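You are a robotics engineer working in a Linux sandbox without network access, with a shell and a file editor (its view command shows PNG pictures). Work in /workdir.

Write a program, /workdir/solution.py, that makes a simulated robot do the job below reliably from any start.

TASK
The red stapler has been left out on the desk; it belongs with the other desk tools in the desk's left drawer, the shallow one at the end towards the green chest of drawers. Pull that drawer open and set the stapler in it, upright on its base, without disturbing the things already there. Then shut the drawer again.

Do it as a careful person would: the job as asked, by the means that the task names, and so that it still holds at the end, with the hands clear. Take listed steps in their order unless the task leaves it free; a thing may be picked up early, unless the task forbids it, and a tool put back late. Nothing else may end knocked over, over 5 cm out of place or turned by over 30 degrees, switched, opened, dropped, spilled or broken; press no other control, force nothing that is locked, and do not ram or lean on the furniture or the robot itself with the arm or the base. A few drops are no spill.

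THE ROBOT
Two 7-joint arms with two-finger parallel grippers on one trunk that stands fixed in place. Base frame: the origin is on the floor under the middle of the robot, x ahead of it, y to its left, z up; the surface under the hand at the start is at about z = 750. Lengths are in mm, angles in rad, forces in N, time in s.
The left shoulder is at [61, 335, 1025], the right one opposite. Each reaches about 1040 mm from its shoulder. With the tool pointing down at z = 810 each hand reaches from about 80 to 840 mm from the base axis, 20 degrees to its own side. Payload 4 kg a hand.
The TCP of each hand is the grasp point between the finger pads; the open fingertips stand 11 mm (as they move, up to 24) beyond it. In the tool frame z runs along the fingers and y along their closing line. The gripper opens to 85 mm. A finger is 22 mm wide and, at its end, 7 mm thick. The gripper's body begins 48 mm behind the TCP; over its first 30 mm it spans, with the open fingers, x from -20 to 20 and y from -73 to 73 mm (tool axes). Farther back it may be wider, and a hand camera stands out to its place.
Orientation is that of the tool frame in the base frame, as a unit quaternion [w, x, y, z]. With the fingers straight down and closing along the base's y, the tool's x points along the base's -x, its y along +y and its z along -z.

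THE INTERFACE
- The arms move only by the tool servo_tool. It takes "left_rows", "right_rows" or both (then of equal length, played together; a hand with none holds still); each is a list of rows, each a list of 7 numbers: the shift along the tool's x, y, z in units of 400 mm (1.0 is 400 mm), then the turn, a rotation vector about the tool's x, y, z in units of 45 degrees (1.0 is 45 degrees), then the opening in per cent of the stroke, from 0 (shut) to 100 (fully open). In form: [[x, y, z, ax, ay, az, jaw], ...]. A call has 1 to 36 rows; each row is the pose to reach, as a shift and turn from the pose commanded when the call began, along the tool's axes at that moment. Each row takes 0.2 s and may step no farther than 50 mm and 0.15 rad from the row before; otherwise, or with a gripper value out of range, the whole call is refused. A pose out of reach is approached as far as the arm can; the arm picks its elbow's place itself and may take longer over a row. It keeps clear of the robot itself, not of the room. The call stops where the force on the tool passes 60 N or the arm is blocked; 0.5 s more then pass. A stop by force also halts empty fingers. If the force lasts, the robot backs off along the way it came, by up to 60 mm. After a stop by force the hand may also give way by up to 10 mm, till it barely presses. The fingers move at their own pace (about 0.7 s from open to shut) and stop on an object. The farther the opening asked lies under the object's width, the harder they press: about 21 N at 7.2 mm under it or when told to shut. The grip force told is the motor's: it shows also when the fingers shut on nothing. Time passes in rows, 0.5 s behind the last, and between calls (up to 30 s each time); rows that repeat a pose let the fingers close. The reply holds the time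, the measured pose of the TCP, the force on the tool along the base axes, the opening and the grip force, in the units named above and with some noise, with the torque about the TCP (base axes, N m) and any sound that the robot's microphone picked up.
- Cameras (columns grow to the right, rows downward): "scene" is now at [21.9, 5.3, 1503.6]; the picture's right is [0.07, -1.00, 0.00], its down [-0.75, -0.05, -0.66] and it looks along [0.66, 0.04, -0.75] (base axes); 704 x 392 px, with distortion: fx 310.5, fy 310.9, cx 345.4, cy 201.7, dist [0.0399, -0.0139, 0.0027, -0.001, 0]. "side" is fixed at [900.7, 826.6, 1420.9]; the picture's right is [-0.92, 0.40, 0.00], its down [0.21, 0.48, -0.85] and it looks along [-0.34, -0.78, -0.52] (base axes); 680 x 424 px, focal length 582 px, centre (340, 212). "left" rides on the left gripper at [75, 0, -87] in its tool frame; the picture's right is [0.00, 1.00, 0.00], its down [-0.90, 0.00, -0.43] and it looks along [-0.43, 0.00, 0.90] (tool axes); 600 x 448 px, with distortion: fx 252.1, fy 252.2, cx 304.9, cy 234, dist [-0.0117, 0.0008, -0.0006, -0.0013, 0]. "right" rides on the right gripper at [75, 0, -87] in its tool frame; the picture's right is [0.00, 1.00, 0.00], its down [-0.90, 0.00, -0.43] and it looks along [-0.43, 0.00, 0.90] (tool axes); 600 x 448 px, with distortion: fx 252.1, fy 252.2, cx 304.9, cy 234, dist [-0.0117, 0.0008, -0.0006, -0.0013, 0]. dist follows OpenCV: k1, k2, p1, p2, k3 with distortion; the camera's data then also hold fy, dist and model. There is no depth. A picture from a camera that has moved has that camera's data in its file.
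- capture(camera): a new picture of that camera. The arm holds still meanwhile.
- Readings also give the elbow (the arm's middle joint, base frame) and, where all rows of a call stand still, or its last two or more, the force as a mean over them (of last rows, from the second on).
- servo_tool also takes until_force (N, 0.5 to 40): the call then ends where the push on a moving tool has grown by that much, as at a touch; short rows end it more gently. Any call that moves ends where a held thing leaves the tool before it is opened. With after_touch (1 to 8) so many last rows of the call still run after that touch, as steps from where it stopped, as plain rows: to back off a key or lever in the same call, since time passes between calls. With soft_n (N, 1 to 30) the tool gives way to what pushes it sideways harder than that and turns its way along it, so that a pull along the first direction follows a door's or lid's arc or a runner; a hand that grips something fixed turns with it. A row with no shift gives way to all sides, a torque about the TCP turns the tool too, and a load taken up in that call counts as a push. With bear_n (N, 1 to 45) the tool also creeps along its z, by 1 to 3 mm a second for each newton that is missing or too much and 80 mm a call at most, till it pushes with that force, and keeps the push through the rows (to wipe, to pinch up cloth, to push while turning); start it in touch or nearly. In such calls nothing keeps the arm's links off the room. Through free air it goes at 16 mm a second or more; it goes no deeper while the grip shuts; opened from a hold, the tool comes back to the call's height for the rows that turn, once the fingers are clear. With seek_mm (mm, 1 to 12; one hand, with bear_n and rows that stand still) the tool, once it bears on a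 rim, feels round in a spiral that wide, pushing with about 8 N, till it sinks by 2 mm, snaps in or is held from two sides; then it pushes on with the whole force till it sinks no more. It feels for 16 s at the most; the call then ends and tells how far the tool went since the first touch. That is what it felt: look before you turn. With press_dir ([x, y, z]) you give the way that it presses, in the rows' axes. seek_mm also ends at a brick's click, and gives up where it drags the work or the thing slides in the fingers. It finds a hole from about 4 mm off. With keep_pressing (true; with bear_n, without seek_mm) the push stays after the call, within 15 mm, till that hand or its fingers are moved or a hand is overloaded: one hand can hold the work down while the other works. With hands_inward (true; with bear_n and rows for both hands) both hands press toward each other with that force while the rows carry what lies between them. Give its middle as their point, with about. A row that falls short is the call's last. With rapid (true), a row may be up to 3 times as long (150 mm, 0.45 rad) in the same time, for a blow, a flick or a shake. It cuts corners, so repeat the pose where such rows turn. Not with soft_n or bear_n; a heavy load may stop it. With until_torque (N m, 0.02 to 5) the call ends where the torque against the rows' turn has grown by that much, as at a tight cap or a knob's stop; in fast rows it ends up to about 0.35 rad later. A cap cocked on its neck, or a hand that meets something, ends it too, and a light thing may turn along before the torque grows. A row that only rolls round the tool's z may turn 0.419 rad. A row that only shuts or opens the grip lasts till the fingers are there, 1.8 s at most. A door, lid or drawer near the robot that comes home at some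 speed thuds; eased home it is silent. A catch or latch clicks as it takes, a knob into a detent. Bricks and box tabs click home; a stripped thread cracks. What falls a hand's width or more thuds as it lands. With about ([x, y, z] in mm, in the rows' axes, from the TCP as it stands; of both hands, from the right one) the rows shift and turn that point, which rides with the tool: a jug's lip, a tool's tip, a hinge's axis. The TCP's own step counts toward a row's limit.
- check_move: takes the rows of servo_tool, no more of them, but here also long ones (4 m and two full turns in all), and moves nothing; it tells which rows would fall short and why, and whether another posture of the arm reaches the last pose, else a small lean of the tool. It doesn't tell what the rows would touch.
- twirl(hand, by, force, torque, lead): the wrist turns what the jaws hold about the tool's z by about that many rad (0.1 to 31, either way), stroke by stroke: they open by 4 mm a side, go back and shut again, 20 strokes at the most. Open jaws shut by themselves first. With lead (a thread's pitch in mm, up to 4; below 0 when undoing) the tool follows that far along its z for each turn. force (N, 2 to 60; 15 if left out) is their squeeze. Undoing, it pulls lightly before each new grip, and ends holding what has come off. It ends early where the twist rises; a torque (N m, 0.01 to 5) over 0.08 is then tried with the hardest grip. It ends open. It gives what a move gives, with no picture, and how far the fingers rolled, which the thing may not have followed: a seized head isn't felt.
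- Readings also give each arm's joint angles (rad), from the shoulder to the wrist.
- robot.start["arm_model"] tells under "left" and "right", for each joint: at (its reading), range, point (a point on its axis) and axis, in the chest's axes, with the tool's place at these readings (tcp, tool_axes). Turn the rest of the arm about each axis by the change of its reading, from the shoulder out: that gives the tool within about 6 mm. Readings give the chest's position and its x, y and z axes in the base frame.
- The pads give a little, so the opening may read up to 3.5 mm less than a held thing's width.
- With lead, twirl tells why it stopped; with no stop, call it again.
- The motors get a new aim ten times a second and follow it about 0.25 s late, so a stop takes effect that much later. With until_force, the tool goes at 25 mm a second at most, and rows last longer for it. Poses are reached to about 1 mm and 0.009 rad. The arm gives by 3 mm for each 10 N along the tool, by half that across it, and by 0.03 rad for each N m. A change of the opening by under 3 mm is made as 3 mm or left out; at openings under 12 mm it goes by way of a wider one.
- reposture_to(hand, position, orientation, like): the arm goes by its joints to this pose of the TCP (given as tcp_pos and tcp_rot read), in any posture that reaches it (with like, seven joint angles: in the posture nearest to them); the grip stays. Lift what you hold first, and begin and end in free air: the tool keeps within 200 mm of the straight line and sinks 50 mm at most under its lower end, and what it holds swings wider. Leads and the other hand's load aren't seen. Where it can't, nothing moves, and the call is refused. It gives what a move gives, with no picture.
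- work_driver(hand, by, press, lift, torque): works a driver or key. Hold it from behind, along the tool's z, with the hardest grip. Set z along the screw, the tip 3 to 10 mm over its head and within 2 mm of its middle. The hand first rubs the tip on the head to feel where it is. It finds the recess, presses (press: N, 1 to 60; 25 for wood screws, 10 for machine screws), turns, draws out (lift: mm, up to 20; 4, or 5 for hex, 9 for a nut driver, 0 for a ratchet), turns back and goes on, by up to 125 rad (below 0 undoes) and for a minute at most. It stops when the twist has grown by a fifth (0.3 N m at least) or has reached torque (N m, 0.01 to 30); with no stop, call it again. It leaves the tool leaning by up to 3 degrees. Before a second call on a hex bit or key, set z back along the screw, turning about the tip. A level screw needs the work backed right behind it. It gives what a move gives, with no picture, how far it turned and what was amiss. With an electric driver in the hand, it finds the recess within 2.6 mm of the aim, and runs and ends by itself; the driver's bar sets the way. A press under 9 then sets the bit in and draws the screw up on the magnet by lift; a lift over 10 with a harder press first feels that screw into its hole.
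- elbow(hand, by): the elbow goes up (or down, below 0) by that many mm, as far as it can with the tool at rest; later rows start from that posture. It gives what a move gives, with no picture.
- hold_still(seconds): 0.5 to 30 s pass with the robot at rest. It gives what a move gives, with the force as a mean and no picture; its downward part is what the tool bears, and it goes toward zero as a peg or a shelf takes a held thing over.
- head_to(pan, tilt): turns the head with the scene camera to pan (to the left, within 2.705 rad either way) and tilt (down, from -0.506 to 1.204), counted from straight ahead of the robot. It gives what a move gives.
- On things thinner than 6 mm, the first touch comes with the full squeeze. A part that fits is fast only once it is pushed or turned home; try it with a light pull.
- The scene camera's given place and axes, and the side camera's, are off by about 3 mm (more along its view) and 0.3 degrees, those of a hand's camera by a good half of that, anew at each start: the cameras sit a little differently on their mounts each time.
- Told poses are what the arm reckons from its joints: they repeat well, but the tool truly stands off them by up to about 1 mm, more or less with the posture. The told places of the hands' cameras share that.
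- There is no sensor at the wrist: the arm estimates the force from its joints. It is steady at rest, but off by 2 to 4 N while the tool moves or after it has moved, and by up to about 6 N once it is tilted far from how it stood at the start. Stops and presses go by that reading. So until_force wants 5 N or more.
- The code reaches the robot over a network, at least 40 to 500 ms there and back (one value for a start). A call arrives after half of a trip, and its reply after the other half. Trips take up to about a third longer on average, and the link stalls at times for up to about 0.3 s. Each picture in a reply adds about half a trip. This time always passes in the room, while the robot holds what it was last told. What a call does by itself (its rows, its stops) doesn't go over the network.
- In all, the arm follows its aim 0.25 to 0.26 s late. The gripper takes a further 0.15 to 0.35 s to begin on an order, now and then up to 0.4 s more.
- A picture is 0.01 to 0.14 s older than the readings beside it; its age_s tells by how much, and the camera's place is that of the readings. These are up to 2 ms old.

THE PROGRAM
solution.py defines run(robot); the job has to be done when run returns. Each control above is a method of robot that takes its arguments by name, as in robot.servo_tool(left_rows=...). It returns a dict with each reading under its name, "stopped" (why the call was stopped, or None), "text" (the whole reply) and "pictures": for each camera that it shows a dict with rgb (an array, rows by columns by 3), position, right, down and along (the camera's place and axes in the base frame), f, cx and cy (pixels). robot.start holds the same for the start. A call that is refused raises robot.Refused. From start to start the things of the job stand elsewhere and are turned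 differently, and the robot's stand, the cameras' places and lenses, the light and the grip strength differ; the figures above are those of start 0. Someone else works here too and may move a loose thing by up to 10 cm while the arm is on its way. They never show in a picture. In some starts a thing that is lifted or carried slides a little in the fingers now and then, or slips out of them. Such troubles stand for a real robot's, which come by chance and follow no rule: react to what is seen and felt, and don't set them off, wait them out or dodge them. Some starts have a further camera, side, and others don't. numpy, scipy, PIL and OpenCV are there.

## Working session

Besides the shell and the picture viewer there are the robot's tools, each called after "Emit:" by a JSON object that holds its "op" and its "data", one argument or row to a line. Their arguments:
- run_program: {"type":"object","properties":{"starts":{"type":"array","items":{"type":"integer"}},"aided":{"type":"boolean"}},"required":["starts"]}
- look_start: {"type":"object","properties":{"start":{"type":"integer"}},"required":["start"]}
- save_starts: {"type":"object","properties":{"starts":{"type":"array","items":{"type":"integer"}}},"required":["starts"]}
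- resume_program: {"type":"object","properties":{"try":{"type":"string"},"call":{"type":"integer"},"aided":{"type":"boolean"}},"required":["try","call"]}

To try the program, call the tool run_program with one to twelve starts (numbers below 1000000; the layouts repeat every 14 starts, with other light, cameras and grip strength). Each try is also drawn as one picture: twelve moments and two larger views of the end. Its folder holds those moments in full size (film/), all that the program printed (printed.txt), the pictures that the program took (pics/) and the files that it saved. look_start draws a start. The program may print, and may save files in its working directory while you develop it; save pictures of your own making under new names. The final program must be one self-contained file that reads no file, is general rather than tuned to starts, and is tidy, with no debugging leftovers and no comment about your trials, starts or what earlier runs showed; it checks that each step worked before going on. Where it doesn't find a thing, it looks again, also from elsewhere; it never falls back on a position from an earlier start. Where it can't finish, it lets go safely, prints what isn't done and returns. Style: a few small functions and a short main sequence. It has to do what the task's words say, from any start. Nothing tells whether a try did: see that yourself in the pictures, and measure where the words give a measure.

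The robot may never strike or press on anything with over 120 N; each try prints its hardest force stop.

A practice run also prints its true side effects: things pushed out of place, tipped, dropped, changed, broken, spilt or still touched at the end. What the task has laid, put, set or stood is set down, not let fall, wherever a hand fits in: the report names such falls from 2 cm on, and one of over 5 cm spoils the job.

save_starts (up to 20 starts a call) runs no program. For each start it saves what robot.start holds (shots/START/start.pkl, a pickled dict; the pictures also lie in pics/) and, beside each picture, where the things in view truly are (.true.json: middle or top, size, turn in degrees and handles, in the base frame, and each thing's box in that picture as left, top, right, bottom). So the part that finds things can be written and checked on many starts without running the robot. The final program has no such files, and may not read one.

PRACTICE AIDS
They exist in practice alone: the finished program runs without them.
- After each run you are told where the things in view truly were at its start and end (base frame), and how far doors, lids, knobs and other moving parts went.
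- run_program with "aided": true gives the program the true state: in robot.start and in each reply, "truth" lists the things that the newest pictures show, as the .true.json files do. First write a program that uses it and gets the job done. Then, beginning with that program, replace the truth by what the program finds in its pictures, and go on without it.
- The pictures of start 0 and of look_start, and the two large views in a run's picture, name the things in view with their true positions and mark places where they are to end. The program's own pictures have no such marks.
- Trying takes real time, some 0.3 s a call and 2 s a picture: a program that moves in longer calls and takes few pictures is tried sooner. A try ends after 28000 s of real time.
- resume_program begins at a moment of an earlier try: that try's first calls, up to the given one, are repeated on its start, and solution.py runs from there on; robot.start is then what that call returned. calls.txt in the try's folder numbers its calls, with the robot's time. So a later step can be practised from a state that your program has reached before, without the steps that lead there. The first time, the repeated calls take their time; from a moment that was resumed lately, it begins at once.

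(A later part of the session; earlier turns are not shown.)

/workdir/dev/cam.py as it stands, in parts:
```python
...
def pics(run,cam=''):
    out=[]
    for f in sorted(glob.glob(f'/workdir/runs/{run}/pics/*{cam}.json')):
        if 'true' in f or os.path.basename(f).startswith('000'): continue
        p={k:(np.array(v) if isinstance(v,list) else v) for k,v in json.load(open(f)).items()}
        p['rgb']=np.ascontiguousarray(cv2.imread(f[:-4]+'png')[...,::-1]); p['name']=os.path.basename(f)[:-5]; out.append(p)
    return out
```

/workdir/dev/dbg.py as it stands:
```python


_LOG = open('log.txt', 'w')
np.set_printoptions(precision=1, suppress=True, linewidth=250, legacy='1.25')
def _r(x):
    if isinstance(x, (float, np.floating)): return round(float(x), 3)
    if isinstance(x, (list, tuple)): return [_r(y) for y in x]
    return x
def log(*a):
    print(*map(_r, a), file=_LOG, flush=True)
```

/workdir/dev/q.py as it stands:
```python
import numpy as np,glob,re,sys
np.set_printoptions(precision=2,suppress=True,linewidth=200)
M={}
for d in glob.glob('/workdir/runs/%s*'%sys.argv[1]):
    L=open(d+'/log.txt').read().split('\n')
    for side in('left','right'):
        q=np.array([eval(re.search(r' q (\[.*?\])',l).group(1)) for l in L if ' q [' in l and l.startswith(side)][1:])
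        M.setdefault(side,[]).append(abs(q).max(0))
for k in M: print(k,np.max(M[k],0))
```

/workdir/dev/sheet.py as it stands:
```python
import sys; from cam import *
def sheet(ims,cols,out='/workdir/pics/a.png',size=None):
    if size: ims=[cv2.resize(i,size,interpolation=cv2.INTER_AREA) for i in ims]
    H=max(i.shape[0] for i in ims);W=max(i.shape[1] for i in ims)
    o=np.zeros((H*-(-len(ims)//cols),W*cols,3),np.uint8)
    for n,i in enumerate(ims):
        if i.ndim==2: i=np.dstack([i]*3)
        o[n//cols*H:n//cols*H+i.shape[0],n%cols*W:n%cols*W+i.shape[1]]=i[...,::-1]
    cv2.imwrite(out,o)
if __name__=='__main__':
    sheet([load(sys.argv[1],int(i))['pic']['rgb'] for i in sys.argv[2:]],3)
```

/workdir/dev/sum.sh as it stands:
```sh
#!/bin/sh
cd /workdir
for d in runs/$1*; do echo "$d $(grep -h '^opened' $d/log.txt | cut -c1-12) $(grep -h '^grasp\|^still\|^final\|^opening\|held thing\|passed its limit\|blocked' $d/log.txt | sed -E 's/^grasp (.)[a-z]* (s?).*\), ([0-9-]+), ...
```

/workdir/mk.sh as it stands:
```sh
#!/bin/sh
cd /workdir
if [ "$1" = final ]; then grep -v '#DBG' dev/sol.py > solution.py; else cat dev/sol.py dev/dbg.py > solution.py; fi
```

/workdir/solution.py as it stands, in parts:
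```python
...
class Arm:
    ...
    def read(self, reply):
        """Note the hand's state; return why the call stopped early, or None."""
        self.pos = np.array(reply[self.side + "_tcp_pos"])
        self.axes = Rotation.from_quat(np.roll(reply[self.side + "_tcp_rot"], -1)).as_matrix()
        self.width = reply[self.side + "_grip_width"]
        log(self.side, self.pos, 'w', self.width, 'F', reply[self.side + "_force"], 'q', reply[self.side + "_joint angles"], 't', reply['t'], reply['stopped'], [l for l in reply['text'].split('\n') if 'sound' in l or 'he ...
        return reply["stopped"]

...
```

Emit:
{"op": "run_program", "data": {
  "starts": [12,26,0,3],
  "aided": true
}}

```text
start 12: the program ran to its end; ended at 54 s after 24 calls; force stops 0; side effects: none; picture: runs/019_start12/film.png
truly, at the start (base frame, mm): desk left drawer middle [955.0, 157.0, 633.0], slid to 0.0 (shut 0.0, open 380.0); stapler middle [830.0, -215.0, 766.0], turned -11.0 degrees
truly, at the end (base frame, mm): desk left drawer middle [754.0, 157.0, 633.0], slid to 201.3 (shut 0.0, open 380.0); stapler middle [830.0, -215.0, 766.0], turned -11.0 degrees; desk left drawer top [816.0, 157.0, 607.0], turned -90.0 degrees; marker pen middle [645.0, 102.0, 615.0], turned 8.0 degrees; marker pen cap middle [652.0, 54.0, 615.0], turned 8.0 degrees; eraser middle [656.0, 226.0, 613.0], turned -70.0 degrees; highlighter middle [706.0, 92.0, 615.0], turned -5.0 degrees; highlighter cap middle [702.0, 44.0, 615.0], turned -5.0 degrees; crayon middle [756.0, 216.0, 611.0], turned -20.0 degrees; crayon middle [796.0, 166.0, 611.0], turned -5.0 degrees; crayon middle [816.0, 116.0, 611.0], turned 10.0 degrees; notebook cover middle [736.0, 376.0, 619.0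], turned to -0.0 degrees (shut 0.0, open 175.0); notebook middle [736.0, 376.0, 612.0], turned -87.0 degrees
truly, parts that move: desk left drawer slides from 0 (shut) to 380 (open) mm: 0 at the start, 0 to 201.3 on the way, 201.3 at the end; stapler arm turns from 0 (shut) to 9 (open) degrees: -0 at the start, -0 to -0 on the way, -0 at the end; notebook cover turns from 0 (shut) to 175 (open) degrees: -0 at the start, -0 to -0 on the way, -0 at the end
lose at 0.52
Stopped, as the left hand could not go where it had to. Not done: open the drawer, set the stapler in it, shut the drawer.

start 26: the program ran to its end; ended at 131 s after 72 calls; force stops 0; side effects: none; picture: runs/019_start26/film.png
truly, at the start (base frame, mm): desk left drawer middle [955.0, 157.0, 633.0], slid to 0.0 (shut 0.0, open 380.0); stapler middle [830.0, -215.0, 766.0], turned -11.0 degrees; stapler arm middle [831.0, -215.0, 791.0], turned to -0.0 degrees (shut 0.0, open 9.0)
truly, at the end (base frame, mm): desk left drawer middle [672.0, 157.0, 633.0], slid to 282.7 (shut 0.0, open 380.0); stapler middle [631.0, -77.0, 623.0], turned 0.0 degrees; desk left drawer top [734.0, 157.0, 607.0], turned -90.0 degrees; marker pen middle [563.0, 102.0, 615.0], turned 8.0 degrees; marker pen cap middle [570.0, 54.0, 615.0], turned 8.0 degrees; eraser middle [574.0, 227.0, 613.0], turned -70.0 degrees; highlighter middle [625.0, 92.0, 615.0], turned -5.0 degrees; highlighter cap middle [621.0, 44.0, 615.0], turned -5.0 degrees; crayon middle [674.0, 217.0, 611.0], turned -20.0 degrees; stapler arm middle [633.0, -77.0, 648.0], turned to -0.0 degrees (shut 0.0, open 9.0); crayon middle [714.0, 166.0, 611.0], turned -5.0 degrees; crayon middle [734.0, 117.0, 611.0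], turned 10.0 degrees; notebook cover middle [654.0, 376.0, 619.0], turned to -0.0 degrees (shut 0.0, open 175.0); notebook middle [654.0, 376.0, 612.0], turned -87.0 degrees; hole punch lever middle [804.0, -43.0, 665.0], turned to -0.0 degrees (shut 0.0, open 16.0)
truly, parts that move: desk left drawer slides from 0 (shut) to 380 (open) mm: 0 at the start, 0 to 329.6 on the way, 282.7 at the end; stapler arm turns from 0 (shut) to 9 (open) degrees: -0 at the start, -0 to -0 on the way, -0 at the end; notebook cover turns from 0 (shut) to 175 (open) degrees: -0 at the start, -0 to -0 on the way, -0 at the end; hole punch lever turns from 0 (shut) to 16 (open) degrees: -0 at the start, -0 to -0 on the way, -0 at the end; desk right drawer slides from 0 (shut) to 380 (open) mm: 0 at the start, 0 to 0 on the way, 0 at the end
lose at 0.18
Stopped, as the left hand could not go where it had to. Not done: shut the drawer.

start 0: the program ran to its end; ended at 174 s after 98 calls; force stops 0; side effects: none; picture: runs/019_start0/film.png
truly, at the start (base frame, mm): desk left drawer middle [893.0, -175.0, 633.0], slid to 0.0 (shut 0.0, open 380.0); stapler middle [788.0, -326.0, 766.0], turned -144.0 degrees; stapler arm middle [787.0, -327.0, 791.0], turned to -0.0 degrees (shut 0.0, open 9.0); pen middle [598.0, -633.0, 755.0], turned -65.0 degrees; index card middle [771.0, -544.0, 750.0], its own corners [[785.0, -472.0, 750.0], [700.0, -566.0, 750.0], [756.0, -617.0, 750.0], [841.0, -523.0, 750.0]], 100% lying open; pencil middle [569.0, -689.0, 754.0], turned -53.0 degrees
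truly, at the end (base frame, mm): desk left drawer middle [893.0, -175.0, 633.0], slid to -0.0 (shut 0.0, open 380.0); stapler middle [695.0, -311.0, 623.0], turned 136.0 degrees; pen middle [598.0, -633.0, 755.0], turned -65.0 degrees; pencil middle [569.0, -689.0, 754.0], turned -53.0 degrees; coaster middle [488.0, -742.0, 753.0], turned -135.0 degrees; stapler arm middle [694.0, -310.0, 648.0], turned to -0.0 degrees (shut 0.0, open 9.0)
truly, parts that move: desk left drawer slides from 0 (shut) to 380 (open) mm: 0 at the start, 0 to 328 on the way, -0 at the end; stapler arm turns from 0 (shut) to 9 (open) degrees: -0 at the start, -0 to 6.2 on the way, -0 at the end; notebook cover turns from 0 (shut) to 175 (open) degrees: -0 at the start, -0 to -0 on the way, -0 at the end; hole punch lever turns from 0 (shut) to 16 (open) degrees: -0 at the start, -0 to -0 on the way, -0 at the end
lose at 0.67
The stapler stands in the drawer, and the drawer is shut.

start 3: the program ran to its end; ended at 185 s after 88 calls; force stops 0; side effects: none; picture: runs/019_start3/film.png
truly, at the start (base frame, mm): desk left drawer middle [964.0, -246.0, 633.0], slid to 0.0 (shut 0.0, open 380.0); stapler middle [693.0, -416.0, 766.0], turned 128.0 degrees; stapler arm middle [692.0, -415.0, 791.0], turned to -0.0 degrees (shut 0.0, open 9.0)
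truly, at the end (base frame, mm): desk left drawer middle [964.0, -246.0, 633.0], slid to 0.0 (shut 0.0, open 380.0); stapler middle [770.0, -376.0, 623.0], turned 135.0 degrees; stapler arm middle [769.0, -375.0, 648.0], turned to -0.0 degrees (shut 0.0, open 9.0)
truly, parts that move: desk left drawer slides from 0 (shut) to 380 (open) mm: 0 at the start, 0 to 324.5 on the way, 0 at the end; stapler arm turns from 0 (shut) to 9 (open) degrees: -0 at the start, -0 to -0 on the way, -0 at the end; notebook cover turns from 0 (shut) to 175 (open) degrees: -0 at the start, -0 to -0 on the way, -0 at the end; hole punch lever turns from 0 (shut) to 16 (open) degrees: -0 at the start, -0 to -0 on the way, -0 at the end
lose at 0.17
The stapler stands in the drawer, and the drawer is shut.
```

```bash
cd /workdir; ./mk.sh; dev/sum.sh 019; python3 dev/q.py 019
```

```text
runs/019_start0 opened 334.8 o251. Gr(6,0) s(-1,0) Gr(0,0) s(-2,0) s(-2,-0) F(-156,-234) o150. o0.55  z=638.2 lose at 0.67
runs/019_start12   z= lose at 0.52
Stopped, as the left hand could not go where it had to. Not done: open the drawer, set the stapler in it, shut the drawer.
runs/019_start26 opened 335.6 o114. Gr(15,0) s(-0,-1) s(0,-1) F(-153,-231)  z=647.4 lose at 0.18
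Stopped, as the left hand could not go where it had to. Not done: shut the drawer.
runs/019_start3 opened 334.7 o109. Gr(0,0) s(-1,-1) s(-2,-2) F(-154,-226) o284. o-0.2  z=637.8 lose at 0.17
left [1.71 1.85 0.91 2.36 2.31 1.79 2.3 ]
right [0.62 1.3  0.38 2.14 0.41 1.4  1.34]
```

```bash
cd /workdir; ./mk.sh final; wc solution.py; grep -n 'log(\|DBG\|open(\|truth' solution.py; awk 'length>120' solution.py; python3 - <<'E'
import ast,re,builtins
src=open('/workdir/solution.py').read(); t=ast.parse(src)
names=[n.id for n in ast.walk(t) if isinstance(n,ast.Name) and isinstance(n.ctx,ast.Load)]+[n.attr for n in ast.walk(t) if isinstance(n,ast.Attribute)]
defs={n.name for n in ast.walk(t) if isinstance(n,(ast.FunctionDef,ast.ClassDef))}|{n.id for n in ast.walk(t) if isinstance(n,ast.Name) and isinstance(n.ctx,ast.Store)}|{a.arg for n in ast.walk(t) if isinstance(n,ast.arguments) for a in n.args}|{(a.asname or a.name) for n in ast.walk(t) if isinstance(n,(ast.Import,ast.ImportFrom)) for a in n.names}
print('unused',sorted(d for d in defs if d not in names))
print('undefined',sorted({n.id for n in ast.walk(t) if isinstance(n,ast.Name)}-defs-set(dir(builtins))))
print(max((n.end_lineno-n.lineno+1,n.name) for n in ast.walk(t) if isinstance(n,ast.FunctionDef)))
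E
sed -n '/^def stow_stapler/,$p' solution.py
```

```text
  652  3608 29677 solution.py
178:    r, g, b = cv2.split(np.log(cv2.GaussianBlur(pic["rgb"].astype(np.float32), (0, 0), 0.7) + 12))
unused ['_', '__init__', 'run']
undefined ['options', 'trouble']
(23, 'run')
def stow_stapler(robot, arms, desk, floor):
    """Look and act in turns, until the stapler has been set down in the drawer and is seen standing there."""
    cover = find_stapler(robot, arms, desk)
    for _ in range(10):
        grasp = plan_grasp(arms, desk, cover)
        if grasp is None:
            if stands(cover) and in_drawer(cover.centre):
                return
            cover = find_stapler(robot, arms, desk)
            continue
        for arm in arms:
            if arm is not grasp.arm:
                arm.park()
        place = stand_up(grasp, cover) if on_side(cover) else move_stapler(grasp, desk, floor)
        guess = (grasp.foot if place is None else place) + COVER_HEIGHT * UP
        cover = measure_stapler(grasp.arm, guess) or find_stapler(robot, arms, desk)
        if place is not None and in_drawer(place) and stands(cover) and np.linalg.norm(cover.centre - guess) < 35:
            return
    raise Unfinished("the stapler could not be set upright into the drawer")


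# ---------------------------------------------------------------- the job

def run(robot):
    arms = [Arm(robot, side) for side in ("left", "right")]
    to_do = ["open the drawer", "set the stapler in it", "shut the drawer"]
    try:
        for arm in arms:
            arm.park()
        desk = find_desk(robot)
        puller = min(arms, key=lambda arm: np.linalg.norm(desk.point(-HAND_LENGTH, 0, KNOB_Z) - arm.shoulder))
        desk = find_knob(puller, desk)
        open_drawer(puller, desk)
        to_do.pop(0)
        stow_stapler(robot, arms, desk, survey_drawer(puller, desk))
        to_do.pop(0)
        for arm in arms:
            arm.park()
        shut_drawer(puller, desk)
        print("The stapler stands in the drawer, and the drawer is shut.")
    except (Unfinished, robot.Refused) as trouble:
        for arm in arms:
            if arm.holds(COVER_WIDTH):
                arm.feel(at_height(arm.pos, DRAWER_FLOOR_Z + GRIP_HEIGHT), arm.axes, 5, 7)
                let_go(arm)
        print(f"Stopped, as {trouble}. Not done: {', '.join(to_do)}.")
```

Emit:
{"op": "run_program", "data": {
  "starts": [200,201,202,203,204,205,206,207,208,209,210,211]
}}

```text
start 200: the program ran to its end; ended at 189 s after 78 calls; force stops 0; side effects: none; picture: runs/020_start200/film.png
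truly, at the start (base frame, mm): desk left drawer middle [964.0, -175.0, 633.0], slid to 0.0 (shut 0.0, open 380.0); stapler middle [922.0, -8.0, 766.0], turned -176.0 degrees
truly, at the end (base frame, mm): desk left drawer middle [964.0, -175.0, 633.0], slid to 0.0 (shut 0.0, open 380.0); stapler middle [774.0, -319.0, 623.0], turned 136.0 degrees; pen middle [673.0, -628.0, 755.0], turned -65.0 degrees; coaster middle [559.0, -742.0, 753.0], turned -135.0 degrees; pencil middle [645.0, -684.0, 754.0], turned -53.0 degrees
truly, parts that move: desk left drawer slides from 0 (shut) to 380 (open) mm: 0 at the start, 0 to 336.5 on the way, 0 at the end; stapler arm turns from 0 (shut) to 9 (open) degrees: -0 at the start, -0 to -0 on the way, -0 at the end; notebook cover turns from 0 (shut) to 175 (open) degrees: -0 at the start, -0 to -0 on the way, -0 at the end; hole punch lever turns from 0 (shut) to 16 (open) degrees: -0 at the start, -0 to -0 on the way, -0 at the end
The stapler stands in the drawer, and the drawer is shut.

start 201: the program ran to its end; ended at 145 s after 64 calls; force stops 0; side effects: none; picture: runs/020_start201/film.png
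truly, at the start (base frame, mm): desk left drawer middle [964.0, -246.0, 633.0], slid to 0.0 (shut 0.0, open 380.0); stapler middle [693.0, -328.0, 766.0], turned -165.0 degrees; stapler arm middle [692.0, -328.0, 791.0], turned to -0.0 degrees (shut 0.0, open 9.0); pen middle [708.0, -664.0, 755.0], turned -65.0 degrees
truly, at the end (base frame, mm): desk left drawer middle [964.0, -246.0, 633.0], slid to 0.0 (shut 0.0, open 380.0); stapler middle [774.0, -392.0, 623.0], turned 136.0 degrees
truly, parts that move: desk left drawer slides from 0 (shut) to 380 (open) mm: 0 at the start, 0 to 341.1 on the way, 0 at the end; stapler arm turns from 0 (shut) to 9 (open) degrees: -0 at the start, -0 to 0.5 on the way, -0 at the end; notebook cover turns from 0 (shut) to 175 (open) degrees: -0 at the start, -0 to -0 on the way, -0 at the end; hole punch lever turns from 0 (shut) to 16 (open) degrees: -0 at the start, -0 to -0 on the way, -0 at the end
The stapler stands in the drawer, and the drawer is shut.

start 202: the program ran to its end; ended at 148 s after 63 calls; force stops 0; side effects: none; picture: runs/020_start202/film.png
truly, at the start (base frame, mm): desk left drawer middle [928.0, -210.0, 633.0], slid to 0.0 (shut 0.0, open 380.0); stapler middle [724.0, -423.0, 766.0], turned 38.0 degrees; stapler arm middle [725.0, -422.0, 791.0], turned to -0.0 degrees (shut 0.0, open 9.0)
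truly, at the end (base frame, mm): desk left drawer middle [928.0, -210.0, 633.0], slid to 0.0 (shut 0.0, open 380.0); stapler middle [738.0, -345.0, 623.0], turned -45.0 degrees; pen middle [644.0, -657.0, 755.0], turned -65.0 degrees; pencil middle [615.0, -714.0, 754.0], turned -53.0 degrees; coaster middle [523.0, -778.0, 753.0], turned -135.0 degrees
truly, parts that move: desk left drawer slides from 0 (shut) to 380 (open) mm: 0 at the start, 0 to 335.5 on the way, 0 at the end; stapler arm turns from 0 (shut) to 9 (open) degrees: -0 at the start, -0 to -0 on the way, -0 at the end; notebook cover turns from 0 (shut) to 175 (open) degrees: -0 at the start, -0 to -0 on the way, -0 at the end; hole punch lever turns from 0 (shut) to 16 (open) degrees: -0 at the start, -0 to -0 on the way, -0 at the end
The stapler stands in the drawer, and the drawer is shut.

start 203: the program ran to its end; ended at 144 s after 64 calls; force stops 0; side effects: none; picture: runs/020_start203/film.png
truly, at the start (base frame, mm): desk left drawer middle [964.0, -246.0, 633.0], slid to 0.0 (shut 0.0, open 380.0); stapler middle [748.0, -175.0, 766.0], turned 45.0 degrees; stapler arm middle [749.0, -174.0, 791.0], turned to -0.0 degrees (shut 0.0, open 9.0)
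truly, at the end (base frame, mm): desk left drawer middle [964.0, -246.0, 633.0], slid to 0.0 (shut 0.0, open 380.0); stapler middle [775.0, -389.0, 623.0], turned -42.0 degrees
truly, parts that move: desk left drawer slides from 0 (shut) to 380 (open) mm: 0 at the start, 0 to 339.2 on the way, 0 at the end; stapler arm turns from 0 (shut) to 9 (open) degrees: -0 at the start, -0 to -0 on the way, -0 at the end; notebook cover turns from 0 (shut) to 175 (open) degrees: -0 at the start, -0 to -0 on the way, -0 at the end; hole punch lever turns from 0 (shut) to 16 (open) degrees: -0 at the start, -0 to -0 on the way, -0 at the end
The stapler stands in the drawer, and the drawer is shut.

start 204: the program ran to its end; ended at 163 s after 64 calls; force stops 0; side effects: none; picture: runs/020_start204/film.png
truly, at the start (base frame, mm): desk left drawer middle [964.0, -246.0, 633.0], slid to 0.0 (shut 0.0, open 380.0); stapler middle [837.0, -358.0, 766.0], turned -112.0 degrees; stapler arm middle [837.0, -359.0, 791.0], turned to -0.0 degrees (shut 0.0, open 9.0); pen middle [674.0, -660.0, 755.0], turned -65.0 degrees
truly, at the end (base frame, mm): desk left drawer middle [964.0, -246.0, 633.0], slid to 0.0 (shut 0.0, open 380.0); stapler middle [770.0, -385.0, 623.0], turned 136.0 degrees; pen middle [674.0, -660.0, 755.0], turned -65.0 degrees; stapler arm middle [769.0, -384.0, 648.0], turned to -0.0 degrees (shut 0.0, open 9.0)
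truly, parts that move: desk left drawer slides from 0 (shut) to 380 (open) mm: 0 at the start, 0 to 336.7 on the way, 0 at the end; stapler arm turns from 0 (shut) to 9 (open) degrees: -0 at the start, -0 to 0.1 on the way, -0 at the end; notebook cover turns from 0 (shut) to 175 (open) degrees: -0 at the start, -0 to -0 on the way, -0 at the end; hole punch lever turns from 0 (shut) to 16 (open) degrees: -0 at the start, -0 to -0 on the way, -0 at the end
The stapler stands in the drawer, and the drawer is shut.

start 205: the program ran to its end; ended at 162 s after 64 calls; force stops 0; side effects: none; picture: runs/020_start205/film.png
truly, at the start (base frame, mm): desk left drawer middle [964.0, -246.0, 633.0], slid to 0.0 (shut 0.0, open 380.0); stapler middle [638.0, -423.0, 766.0], turned -138.0 degrees; stapler arm middle [637.0, -424.0, 791.0], turned to -0.0 degrees (shut 0.0, open 9.0); pen middle [664.0, -708.0, 755.0], turned -65.0 degrees
truly, at the end (base frame, mm): desk left drawer middle [964.0, -246.0, 633.0], slid to 0.0 (shut 0.0, open 380.0); stapler middle [774.0, -387.0, 623.0], turned 135.0 degrees; stapler arm middle [773.0, -386.0, 648.0], turned to -0.0 degrees (shut 0.0, open 9.0)
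truly, parts that move: desk left drawer slides from 0 (shut) to 380 (open) mm: 0 at the start, 0 to 335.8 on the way, 0 at the end; stapler arm turns from 0 (shut) to 9 (open) degrees: -0 at the start, -0 to -0 on the way, -0 at the end; notebook cover turns from 0 (shut) to 175 (open) degrees: -0 at the start, -0 to -0 on the way, -0 at the end; hole punch lever turns from 0 (shut) to 16 (open) degrees: -0 at the start, -0 to -0 on the way, -0 at the end
The stapler stands in the drawer, and the drawer is shut.

start 206: the program ran to its end; ended at 145 s after 63 calls; force stops 0; side effects: none; picture: runs/020_start206/film.png
truly, at the start (base frame, mm): desk left drawer middle [928.0, -140.0, 633.0], slid to 0.0 (shut 0.0, open 380.0); stapler middle [798.0, -44.0, 766.0], turned -145.0 degrees; stapler arm middle [797.0, -45.0, 791.0], turned to -0.0 degrees (shut 0.0, open 9.0)
truly, at the end (base frame, mm): desk left drawer middle [928.0, -140.0, 633.0], slid to 0.0 (shut 0.0, open 380.0); stapler middle [739.0, -283.0, 623.0], turned 136.0 degrees; pen middle [627.0, -603.0, 755.0], turned -65.0 degrees; coaster middle [523.0, -707.0, 753.0], turned -135.0 degrees; pencil middle [599.0, -660.0, 754.0], turned -53.0 degrees
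truly, parts that move: desk left drawer slides from 0 (shut) to 380 (open) mm: 0 at the start, 0 to 339.8 on the way, 0 at the end; stapler arm turns from 0 (shut) to 9 (open) degrees: -0 at the start, -0 to -0 on the way, -0 at the end; notebook cover turns from 0 (shut) to 175 (open) degrees: -0 at the start, -0 to -0 on the way, -0 at the end; hole punch lever turns from 0 (shut) to 16 (open) degrees: -0 at the start, -0 to -0 on the way, -0 at the end
The stapler stands in the drawer, and the drawer is shut.

start 207: the program ran to its end; ended at 143 s after 63 calls; force stops 0; side effects: none; picture: runs/020_start207/film.png
truly, at the start (base frame, mm): desk left drawer middle [964.0, -246.0, 633.0], slid to 0.0 (shut 0.0, open 380.0); stapler middle [767.0, -240.0, 766.0], turned 109.0 degrees; stapler arm middle [766.0, -239.0, 791.0], turned to -0.0 degrees (shut 0.0, open 9.0)
truly, at the end (base frame, mm): desk left drawer middle [964.0, -246.0, 633.0], slid to 0.0 (shut 0.0, open 380.0); stapler middle [783.0, -375.0, 623.0], turned 134.0 degrees; stapler arm middle [782.0, -374.0, 648.0], turned to -0.0 degrees (shut 0.0, open 9.0)
truly, parts that move: desk left drawer slides from 0 (shut) to 380 (open) mm: 0 at the start, 0 to 336.5 on the way, 0 at the end; stapler arm turns from 0 (shut) to 9 (open) degrees: -0 at the start, -0 to 0.3 on the way, -0 at the end; notebook cover turns from 0 (shut) to 175 (open) degrees: -0 at the start, -0 to -0 on the way, -0 at the end; hole punch lever turns from 0 (shut) to 16 (open) degrees: -0 at the start, -0 to -0 on the way, -0 at the end
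The stapler stands in the drawer, and the drawer is shut.

start 208: the program ran to its end; ended at 133 s after 64 calls; force stops 0; side effects: none; picture: runs/020_start208/film.png
truly, at the start (base frame, mm): desk left drawer middle [955.0, 157.0, 633.0], slid to 0.0 (shut 0.0, open 380.0); stapler middle [830.0, -215.0, 766.0], turned -11.0 degrees; stapler arm middle [831.0, -215.0, 791.0], turned to -0.0 degrees (shut 0.0, open 9.0)
truly, at the end (base frame, mm): desk left drawer middle [955.0, 157.0, 633.0], slid to 0.0 (shut 0.0, open 380.0); stapler middle [911.0, -77.0, 623.0], turned 0.0 degrees; stapler arm middle [912.0, -77.0, 648.0], turned to -0.0 degrees (shut 0.0, open 9.0)
truly, parts that move: desk left drawer slides from 0 (shut) to 380 (open) mm: 0 at the start, 0 to 337.4 on the way, 0 at the end; stapler arm turns from 0 (shut) to 9 (open) degrees: -0 at the start, -0 to -0 on the way, -0 at the end; notebook cover turns from 0 (shut) to 175 (open) degrees: -0 at the start, -0 to -0 on the way, -0 at the end; hole punch lever turns from 0 (shut) to 16 (open) degrees: -0 at the start, -0 to -0 on the way, -0 at the end; desk right drawer slides from 0 (shut) to 380 (open) mm: 0 at the start, 0 to 0 on the way, 0 at the end
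The stapler stands in the drawer, and the drawer is shut.

start 209: the program ran to its end; ended at 145 s after 64 calls; force stops 0; side effects: none; picture: runs/020_start209/film.png
truly, at the start (base frame, mm): desk left drawer middle [964.0, -175.0, 633.0], slid to 0.0 (shut 0.0, open 380.0); stapler middle [723.0, -259.0, 766.0], turned -64.0 degrees; stapler arm middle [724.0, -261.0, 791.0], turned to -0.0 degrees (shut 0.0, open 9.0)
truly, at the end (base frame, mm): desk left drawer middle [964.0, -175.0, 633.0], slid to 0.0 (shut 0.0, open 380.0); stapler middle [773.0, -315.0, 623.0], turned -45.0 degrees; pen middle [674.0, -627.0, 755.0], turned -65.0 degrees; coaster middle [559.0, -742.0, 753.0], turned -135.0 degrees; pencil middle [646.0, -684.0, 754.0], turned -53.0 degrees
truly, parts that move: desk left drawer slides from 0 (shut) to 380 (open) mm: 0 at the start, 0 to 339.3 on the way, 0 at the end; stapler arm turns from 0 (shut) to 9 (open) degrees: -0 at the start, -0 to -0 on the way, -0 at the end; notebook cover turns from 0 (shut) to 175 (open) degrees: -0 at the start, -0 to -0 on the way, -0 at the end; hole punch lever turns from 0 (shut) to 16 (open) degrees: -0 at the start, -0 to -0 on the way, -0 at the end
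The stapler stands in the drawer, and the drawer is shut.

start 210: the program ran to its end; ended at 170 s after 64 calls; force stops 0; side effects: none; picture: runs/020_start210/film.png
truly, at the start (base frame, mm): desk left drawer middle [893.0, -175.0, 633.0], slid to 0.0 (shut 0.0, open 380.0); stapler middle [788.0, -326.0, 766.0], turned -144.0 degrees; stapler arm middle [787.0, -327.0, 791.0], turned to -0.0 degrees (shut 0.0, open 9.0)
truly, at the end (base frame, mm): desk left drawer middle [893.0, -175.0, 633.0], slid to 0.0 (shut 0.0, open 380.0); stapler middle [706.0, -318.0, 623.0], turned 135.0 degrees; pen middle [598.0, -633.0, 755.0], turned -65.0 degrees; pencil middle [569.0, -689.0, 754.0], turned -53.0 degrees; coaster middle [488.0, -742.0, 753.0], turned -135.0 degrees
truly, parts that move: desk left drawer slides from 0 (shut) to 380 (open) mm: 0 at the start, 0 to 333.6 on the way, 0 at the end; stapler arm turns from 0 (shut) to 9 (open) degrees: -0 at the start, -0 to -0 on the way, -0 at the end; notebook cover turns from 0 (shut) to 175 (open) degrees: -0 at the start, -0 to -0 on the way, -0 at the end; hole punch lever turns from 0 (shut) to 16 (open) degrees: -0 at the start, -0 to -0 on the way, -0 at the end
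The stapler stands in the drawer, and the drawer is shut.

start 211: the program ran to its end; ended at 169 s after 64 calls; force stops 0; side effects: none; picture: runs/020_start211/film.png
truly, at the start (base frame, mm): desk left drawer middle [964.0, -246.0, 633.0], slid to 0.0 (shut 0.0, open 380.0); stapler middle [784.0, -199.0, 766.0], turned -148.0 degrees; stapler arm middle [783.0, -199.0, 791.0], turned to -0.0 degrees (shut 0.0, open 9.0)
truly, at the end (base frame, mm): desk left drawer middle [964.0, -246.0, 633.0], slid to 0.0 (shut 0.0, open 380.0); stapler middle [771.0, -388.0, 623.0], turned 134.0 degrees; stapler arm middle [770.0, -387.0, 648.0], turned to -0.0 degrees (shut 0.0, open 9.0)
truly, parts that move: desk left drawer slides from 0 (shut) to 380 (open) mm: 0 at the start, 0 to 332.7 on the way, 0 at the end; stapler arm turns from 0 (shut) to 9 (open) degrees: -0 at the start, -0 to -0 on the way, -0 at the end; notebook cover turns from 0 (shut) to 175 (open) degrees: -0 at the start, -0 to -0 on the way, -0 at the end; hole punch lever turns from 0 (shut) to 16 (open) degrees: -0 at the start, -0 to -0 on the way, -0 at the end
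The stapler stands in the drawer, and the drawer is shut.
```

```bash
cd /workdir/dev; cat > ends.py <<'E'
import sys
from cam import *
from sheet import sheet
ims=[]
for d in sorted(glob.glob(f'/workdir/runs/{sys.argv[1]}_*')):
    run=os.path.basename(d); ps=pics(run)
    p=[p for p in ps if 'scene' not in p['name']][-3]
    a=cv2.resize(p['rgb'],(260,194),interpolation=cv2.INTER_AREA); cv2.putText(a,run[9:],(5,22),0,.7,(0,255,0),2)
    f=cv2.imread(d+'/film.png')[400:600,960:1280,::-1]
    ims+=[a,cv2.resize(np.ascontiguousarray(f),(260,194),interpolation=cv2.INTER_AREA)]
sheet(ims,6)
E
python3 ends.py 020
```

```text
(no output)
```

View /workdir/pics/a.png

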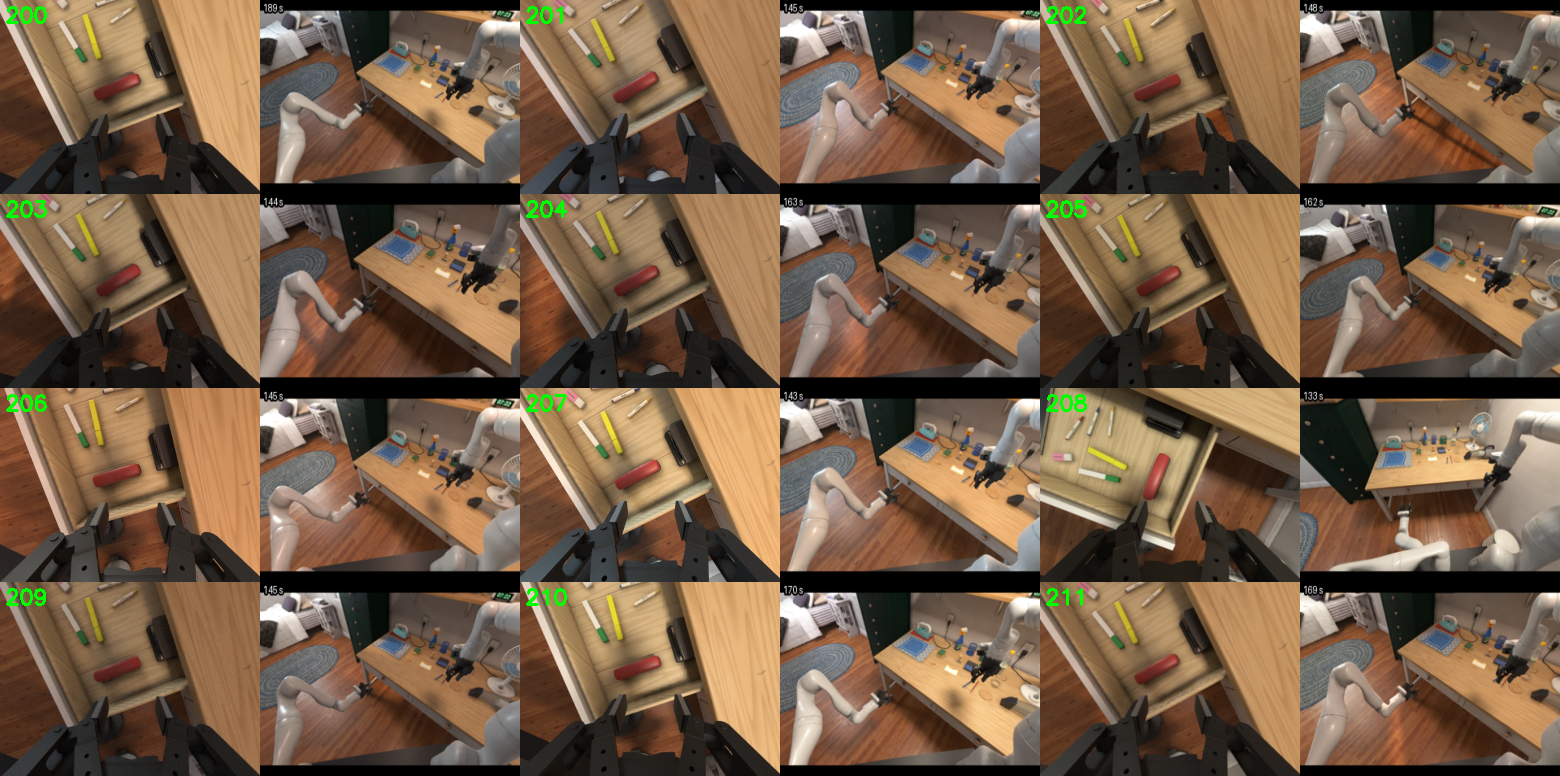

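Emit:
{"op": "run_program", "data": {
  "starts": [212,213,214,215,216,217,218,219,220,221,222,223]
}}

```text
start 212: the program ran to its end; ended at 160 s after 78 calls; force stops 0; side effects: none; picture: runs/021_start212/film.png
truly, at the start (base frame, mm): desk left drawer middle [928.0, -210.0, 633.0], slid to 0.0 (shut 0.0, open 380.0); stapler middle [806.0, -147.0, 766.0], turned -48.0 degrees; stapler arm middle [807.0, -148.0, 791.0], turned to -0.0 degrees (shut 0.0, open 9.0)
truly, at the end (base frame, mm): desk left drawer middle [928.0, -210.0, 633.0], slid to 0.0 (shut 0.0, open 380.0); stapler middle [743.0, -352.0, 623.0], turned -45.0 degrees; pen middle [640.0, -626.0, 755.0], turned -65.0 degrees; pencil middle [612.0, -682.0, 754.0], turned -53.0 degrees; coaster middle [523.0, -778.0, 753.0], turned -135.0 degrees
truly, parts that move: desk left drawer slides from 0 (shut) to 380 (open) mm: 0 at the start, 0 to 342.2 on the way, 0 at the end; stapler arm turns from 0 (shut) to 9 (open) degrees: -0 at the start, -0 to 0.2 on the way, -0 at the end; notebook cover turns from 0 (shut) to 175 (open) degrees: -0 at the start, -0 to -0 on the way, -0 at the end; hole punch lever turns from 0 (shut) to 16 (open) degrees: -0 at the start, -0 to -0 on the way, -0 at the end
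The stapler stands in the drawer, and the drawer is shut.

start 213: the program ran to its end; ended at 152 s after 71 calls; force stops 0; side effects: none; picture: runs/021_start213/film.png
truly, at the start (base frame, mm): desk left drawer middle [964.0, -246.0, 633.0], slid to 0.0 (shut 0.0, open 380.0); stapler middle [693.0, -416.0, 766.0], turned 128.0 degrees; stapler arm middle [692.0, -415.0, 791.0], turned to -0.0 degrees (shut 0.0, open 9.0)
truly, at the end (base frame, mm): desk left drawer middle [964.0, -246.0, 633.0], slid to 0.0 (shut 0.0, open 380.0); stapler middle [772.0, -390.0, 623.0], turned 133.0 degrees
truly, parts that move: desk left drawer slides from 0 (shut) to 380 (open) mm: 0 at the start, 0 to 335.8 on the way, 0 at the end; stapler arm turns from 0 (shut) to 9 (open) degrees: -0 at the start, -0 to -0 on the way, -0 at the end; notebook cover turns from 0 (shut) to 175 (open) degrees: -0 at the start, -0 to -0 on the way, -0 at the end; hole punch lever turns from 0 (shut) to 16 (open) degrees: -0 at the start, -0 to -0 on the way, -0 at the end
The stapler stands in the drawer, and the drawer is shut.

start 214: the program ran to its end; ended at 200 s after 87 calls; force stops 0; side effects: none; picture: runs/021_start214/film.png
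truly, at the start (base frame, mm): desk left drawer middle [964.0, -175.0, 633.0], slid to 0.0 (shut 0.0, open 380.0); stapler middle [922.0, -8.0, 766.0], turned -176.0 degrees
truly, at the end (base frame, mm): desk left drawer middle [964.0, -175.0, 633.0], slid to 0.0 (shut 0.0, open 380.0); stapler middle [768.0, -324.0, 623.0], turned 136.0 degrees; pen middle [673.0, -628.0, 755.0], turned -65.0 degrees; coaster middle [559.0, -742.0, 753.0], turned -135.0 degrees; pencil middle [645.0, -684.0, 754.0], turned -53.0 degrees
truly, parts that move: desk left drawer slides from 0 (shut) to 380 (open) mm: 0 at the start, 0 to 339.6 on the way, 0 at the end; stapler arm turns from 0 (shut) to 9 (open) degrees: -0 at the start, -0 to 0.2 on the way, -0 at the end; notebook cover turns from 0 (shut) to 175 (open) degrees: -0 at the start, -0 to -0 on the way, -0 at the end; hole punch lever turns from 0 (shut) to 16 (open) degrees: -0 at the start, -0 to -0 on the way, -0 at the end
The stapler stands in the drawer, and the drawer is shut.

start 215: the program ran to its end; ended at 153 s after 63 calls; force stops 0; side effects: none; picture: runs/021_start215/film.png
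truly, at the start (base frame, mm): desk left drawer middle [964.0, -246.0, 633.0], slid to 0.0 (shut 0.0, open 380.0); stapler middle [693.0, -328.0, 766.0], turned -165.0 degrees; stapler arm middle [692.0, -328.0, 791.0], turned to -0.0 degrees (shut 0.0, open 9.0)
truly, at the end (base frame, mm): desk left drawer middle [964.0, -246.0, 633.0], slid to 0.0 (shut 0.0, open 380.0); stapler middle [768.0, -386.0, 623.0], turned 135.0 degrees; stapler arm middle [767.0, -385.0, 648.0], turned to -0.0 degrees (shut 0.0, open 9.0)
truly, parts that move: desk left drawer slides from 0 (shut) to 380 (open) mm: 0 at the start, 0 to 332.6 on the way, 0 at the end; stapler arm turns from 0 (shut) to 9 (open) degrees: -0 at the start, -0 to -0 on the way, -0 at the end; notebook cover turns from 0 (shut) to 175 (open) degrees: -0 at the start, -0 to -0 on the way, -0 at the end; hole punch lever turns from 0 (shut) to 16 (open) degrees: -0 at the start, -0 to -0 on the way, -0 at the end
The stapler stands in the drawer, and the drawer is shut.

start 216: the program ran to its end; ended at 154 s after 64 calls; force stops 0; side effects: none; picture: runs/021_start216/film.png
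truly, at the start (base frame, mm): desk left drawer middle [928.0, -210.0, 633.0], slid to 0.0 (shut 0.0, open 380.0); stapler middle [724.0, -423.0, 766.0], turned 38.0 degrees; stapler arm middle [725.0, -422.0, 791.0], turned to -0.0 degrees (shut 0.0, open 9.0); pen middle [644.0, -657.0, 755.0], turned -65.0 degrees; index card middle [806.0, -580.0, 750.0], its own corners [[820.0, -507.0, 750.0], [735.0, -601.0, 750.0], [792.0, -652.0, 750.0], [877.0, -558.0, 750.0]], 100% lying open; pencil middle [615.0, -714.0, 754.0], turned -53.0 degrees
truly, at the end (base frame, mm): desk left drawer middle [928.0, -210.0, 633.0], slid to 0.0 (shut 0.0, open 380.0); stapler middle [739.0, -347.0, 623.0], turned -45.0 degrees; pen middle [644.0, -657.0, 755.0], turned -65.0 degrees; pencil middle [615.0, -714.0, 754.0], turned -53.0 degrees; coaster middle [523.0, -778.0, 753.0], turned -135.0 degrees
truly, parts that move: desk left drawer slides from 0 (shut) to 380 (open) mm: 0 at the start, 0 to 336.2 on the way, 0 at the end; stapler arm turns from 0 (shut) to 9 (open) degrees: -0 at the start, -0 to 0.1 on the way, -0 at the end; notebook cover turns from 0 (shut) to 175 (open) degrees: -0 at the start, -0 to -0 on the way, -0 at the end; hole punch lever turns from 0 (shut) to 16 (open) degrees: -0 at the start, -0 to -0 on the way, -0 at the end
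The stapler stands in the drawer, and the drawer is shut.

start 217: the program ran to its end; ended at 150 s after 63 calls; force stops 0; side effects: none; picture: runs/021_start217/film.png
truly, at the start (base frame, mm): desk left drawer middle [964.0, -246.0, 633.0], slid to 0.0 (shut 0.0, open 380.0); stapler middle [748.0, -175.0, 766.0], turned 45.0 degrees; stapler arm middle [749.0, -174.0, 791.0], turned to -0.0 degrees (shut 0.0, open 9.0)
truly, at the end (base frame, mm): desk left drawer middle [964.0, -246.0, 633.0], slid to 0.0 (shut 0.0, open 380.0); stapler middle [771.0, -384.0, 623.0], turned -45.0 degrees
truly, parts that move: desk left drawer slides from 0 (shut) to 380 (open) mm: 0 at the start, 0 to 335.4 on the way, 0 at the end; stapler arm turns from 0 (shut) to 9 (open) degrees: -0 at the start, -0 to 2.4 on the way, -0 at the end; notebook cover turns from 0 (shut) to 175 (open) degrees: -0 at the start, -0 to -0 on the way, -0 at the end; hole punch lever turns from 0 (shut) to 16 (open) degrees: -0 at the start, -0 to -0 on the way, -0 at the end
The stapler stands in the drawer, and the drawer is shut.

start 218: the program ran to its end; ended at 145 s after 65 calls; force stops 0; side effects: none; picture: runs/021_start218/film.png
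truly, at the start (base frame, mm): desk left drawer middle [964.0, -246.0, 633.0], slid to 0.0 (shut 0.0, open 380.0); stapler middle [837.0, -358.0, 766.0], turned -112.0 degrees; stapler arm middle [837.0, -359.0, 791.0], turned to -0.0 degrees (shut 0.0, open 9.0); pen middle [674.0, -660.0, 755.0], turned -65.0 degrees; pencil middle [646.0, -716.0, 754.0], turned -53.0 degrees
truly, at the end (base frame, mm): desk left drawer middle [964.0, -246.0, 633.0], slid to 0.0 (shut 0.0, open 380.0); stapler middle [781.0, -395.0, 623.0], turned 136.0 degrees; pen middle [674.0, -660.0, 755.0], turned -65.0 degrees
truly, parts that move: desk left drawer slides from 0 (shut) to 380 (open) mm: 0 at the start, 0 to 343.1 on the way, 0 at the end; stapler arm turns from 0 (shut) to 9 (open) degrees: -0 at the start, -0 to 7.1 on the way, -0 at the end; notebook cover turns from 0 (shut) to 175 (open) degrees: -0 at the start, -0 to -0 on the way, -0 at the end; hole punch lever turns from 0 (shut) to 16 (open) degrees: -0 at the start, -0 to -0 on the way, -0 at the end
The stapler stands in the drawer, and the drawer is shut.

start 219: the program ran to its end; ended at 153 s after 63 calls; force stops 0; side effects: none; picture: runs/021_start219/film.png
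truly, at the start (base frame, mm): desk left drawer middle [964.0, -246.0, 633.0], slid to 0.0 (shut 0.0, open 380.0); stapler middle [638.0, -423.0, 766.0], turned -138.0 degrees; stapler arm middle [637.0, -424.0, 791.0], turned to -0.0 degrees (shut 0.0, open 9.0); pen middle [664.0, -708.0, 755.0], turned -65.0 degrees; index card middle [842.0, -615.0, 750.0], its own corners [[856.0, -542.0, 750.0], [771.0, -637.0, 750.0], [827.0, -688.0, 750.0], [912.0, -593.0, 750.0]], 100% lying open; pencil middle [636.0, -764.0, 754.0], turned -53.0 degrees
truly, at the end (base frame, mm): desk left drawer middle [964.0, -246.0, 633.0], slid to 0.0 (shut 0.0, open 380.0); stapler middle [773.0, -384.0, 623.0], turned 135.0 degrees
truly, parts that move: desk left drawer slides from 0 (shut) to 380 (open) mm: 0 at the start, 0 to 339.4 on the way, 0 at the end; stapler arm turns from 0 (shut) to 9 (open) degrees: -0 at the start, -0 to 0.2 on the way, -0 at the end; notebook cover turns from 0 (shut) to 175 (open) degrees: -0 at the start, -0 to -0 on the way, -0 at the end; hole punch lever turns from 0 (shut) to 16 (open) degrees: -0 at the start, -0 to -0 on the way, -0 at the end
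The stapler stands in the drawer, and the drawer is shut.

start 220: the program ran to its end; ended at 156 s after 72 calls; force stops 0; side effects: none; picture: runs/021_start220/film.png
truly, at the start (base frame, mm): desk left drawer middle [928.0, -140.0, 633.0], slid to 0.0 (shut 0.0, open 380.0); stapler middle [798.0, -44.0, 766.0], turned -145.0 degrees; stapler arm middle [797.0, -45.0, 791.0], turned to -0.0 degrees (shut 0.0, open 9.0)
truly, at the end (base frame, mm): desk left drawer middle [928.0, -140.0, 633.0], slid to -0.0 (shut 0.0, open 380.0); stapler middle [734.0, -279.0, 623.0], turned 135.0 degrees; pen middle [627.0, -603.0, 755.0], turned -65.0 degrees; coaster middle [523.0, -707.0, 753.0], turned -135.0 degrees; pencil middle [599.0, -660.0, 754.0], turned -53.0 degrees; stapler arm middle [733.0, -278.0, 648.0], turned to -0.0 degrees (shut 0.0, open 9.0)
truly, parts that move: desk left drawer slides from 0 (shut) to 380 (open) mm: 0 at the start, 0 to 334.6 on the way, -0 at the end; stapler arm turns from 0 (shut) to 9 (open) degrees: -0 at the start, -0 to 8 on the way, -0 at the end; notebook cover turns from 0 (shut) to 175 (open) degrees: -0 at the start, -0 to -0 on the way, -0 at the end; hole punch lever turns from 0 (shut) to 16 (open) degrees: -0 at the start, -0 to -0 on the way, -0 at the end
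The stapler stands in the drawer, and the drawer is shut.

start 221: the program ran to its end; ended at 167 s after 73 calls; force stops 0; side effects: none; picture: runs/021_start221/film.png
truly, at the start (base frame, mm): desk left drawer middle [964.0, -246.0, 633.0], slid to 0.0 (shut 0.0, open 380.0); stapler middle [767.0, -240.0, 766.0], turned 109.0 degrees; stapler arm middle [766.0, -239.0, 791.0], turned to -0.0 degrees (shut 0.0, open 9.0)
truly, at the end (base frame, mm): desk left drawer middle [964.0, -246.0, 633.0], slid to 0.0 (shut 0.0, open 380.0); stapler middle [773.0, -387.0, 623.0], turned 136.0 degrees
truly, parts that move: desk left drawer slides from 0 (shut) to 380 (open) mm: 0 at the start, 0 to 336.9 on the way, 0 at the end; stapler arm turns from 0 (shut) to 9 (open) degrees: -0 at the start, -0 to -0 on the way, -0 at the end; notebook cover turns from 0 (shut) to 175 (open) degrees: -0 at the start, -0 to -0 on the way, -0 at the end; hole punch lever turns from 0 (shut) to 16 (open) degrees: -0 at the start, -0 to -0 on the way, -0 at the end
The stapler stands in the drawer, and the drawer is shut.

start 222: the program ran to its end; ended at 132 s after 64 calls; force stops 0; side effects: none; picture: runs/021_start222/film.png
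truly, at the start (base frame, mm): desk left drawer middle [955.0, 157.0, 633.0], slid to 0.0 (shut 0.0, open 380.0); stapler middle [830.0, -215.0, 766.0], turned -11.0 degrees; stapler arm middle [831.0, -215.0, 791.0], turned to -0.0 degrees (shut 0.0, open 9.0)
truly, at the end (base frame, mm): desk left drawer middle [955.0, 157.0, 633.0], slid to 0.0 (shut 0.0, open 380.0); stapler middle [924.0, -75.0, 623.0], turned 1.0 degrees
truly, parts that move: desk left drawer slides from 0 (shut) to 380 (open) mm: 0 at the start, 0 to 335.3 on the way, 0 at the end; stapler arm turns from 0 (shut) to 9 (open) degrees: -0 at the start, -0 to -0 on the way, -0 at the end; notebook cover turns from 0 (shut) to 175 (open) degrees: -0 at the start, -0 to -0 on the way, -0 at the end; hole punch lever turns from 0 (shut) to 16 (open) degrees: -0 at the start, -0 to -0 on the way, -0 at the end; desk right drawer slides from 0 (shut) to 380 (open) mm: 0 at the start, 0 to 0 on the way, 0 at the end
The stapler stands in the drawer, and the drawer is shut.

start 223: the program ran to its end; ended at 163 s after 64 calls; force stops 0; side effects: none; picture: runs/021_start223/film.png
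truly, at the start (base frame, mm): desk left drawer middle [964.0, -175.0, 633.0], slid to 0.0 (shut 0.0, open 380.0); stapler middle [723.0, -259.0, 766.0], turned -64.0 degrees; stapler arm middle [724.0, -261.0, 791.0], turned to -0.0 degrees (shut 0.0, open 9.0)
truly, at the end (base frame, mm): desk left drawer middle [964.0, -175.0, 633.0], slid to 0.0 (shut 0.0, open 380.0); stapler middle [774.0, -307.0, 623.0], turned -45.0 degrees; pen middle [674.0, -627.0, 755.0], turned -65.0 degrees; coaster middle [559.0, -742.0, 753.0], turned -135.0 degrees; pencil middle [646.0, -684.0, 754.0], turned -53.0 degrees; stapler arm middle [775.0, -308.0, 648.0], turned to -0.0 degrees (shut 0.0, open 9.0)
truly, parts that move: desk left drawer slides from 0 (shut) to 380 (open) mm: 0 at the start, 0 to 333.3 on the way, 0 at the end; stapler arm turns from 0 (shut) to 9 (open) degrees: -0 at the start, -0 to 1 on the way, -0 at the end; notebook cover turns from 0 (shut) to 175 (open) degrees: -0 at the start, -0 to -0 on the way, -0 at the end; hole punch lever turns from 0 (shut) to 16 (open) degrees: -0 at the start, -0 to -0 on the way, -0 at the end
The stapler stands in the drawer, and the drawer is shut.
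```

```bash
cd /workdir/dev; python3 ends.py 021; for d in ../runs/02[01]_*; do echo -n "$(basename $d | cut -c10-):$(grep -c . $d/calls.txt) "; done; echo; cat ../runs/020_start200/calls.txt | head -3
```

```text
200:78 201:64 202:63 203:64 204:64 205:64 206:63 207:63 208:64 209:64 210:64 211:64 212:78 213:71 214:87 215:63 216:64 217:63 218:65 219:63 220:72 221:73 222:64 223:64 
1 7.9 s reposture_to
2 15.1 s reposture_to
3 16.6 s head_to
```

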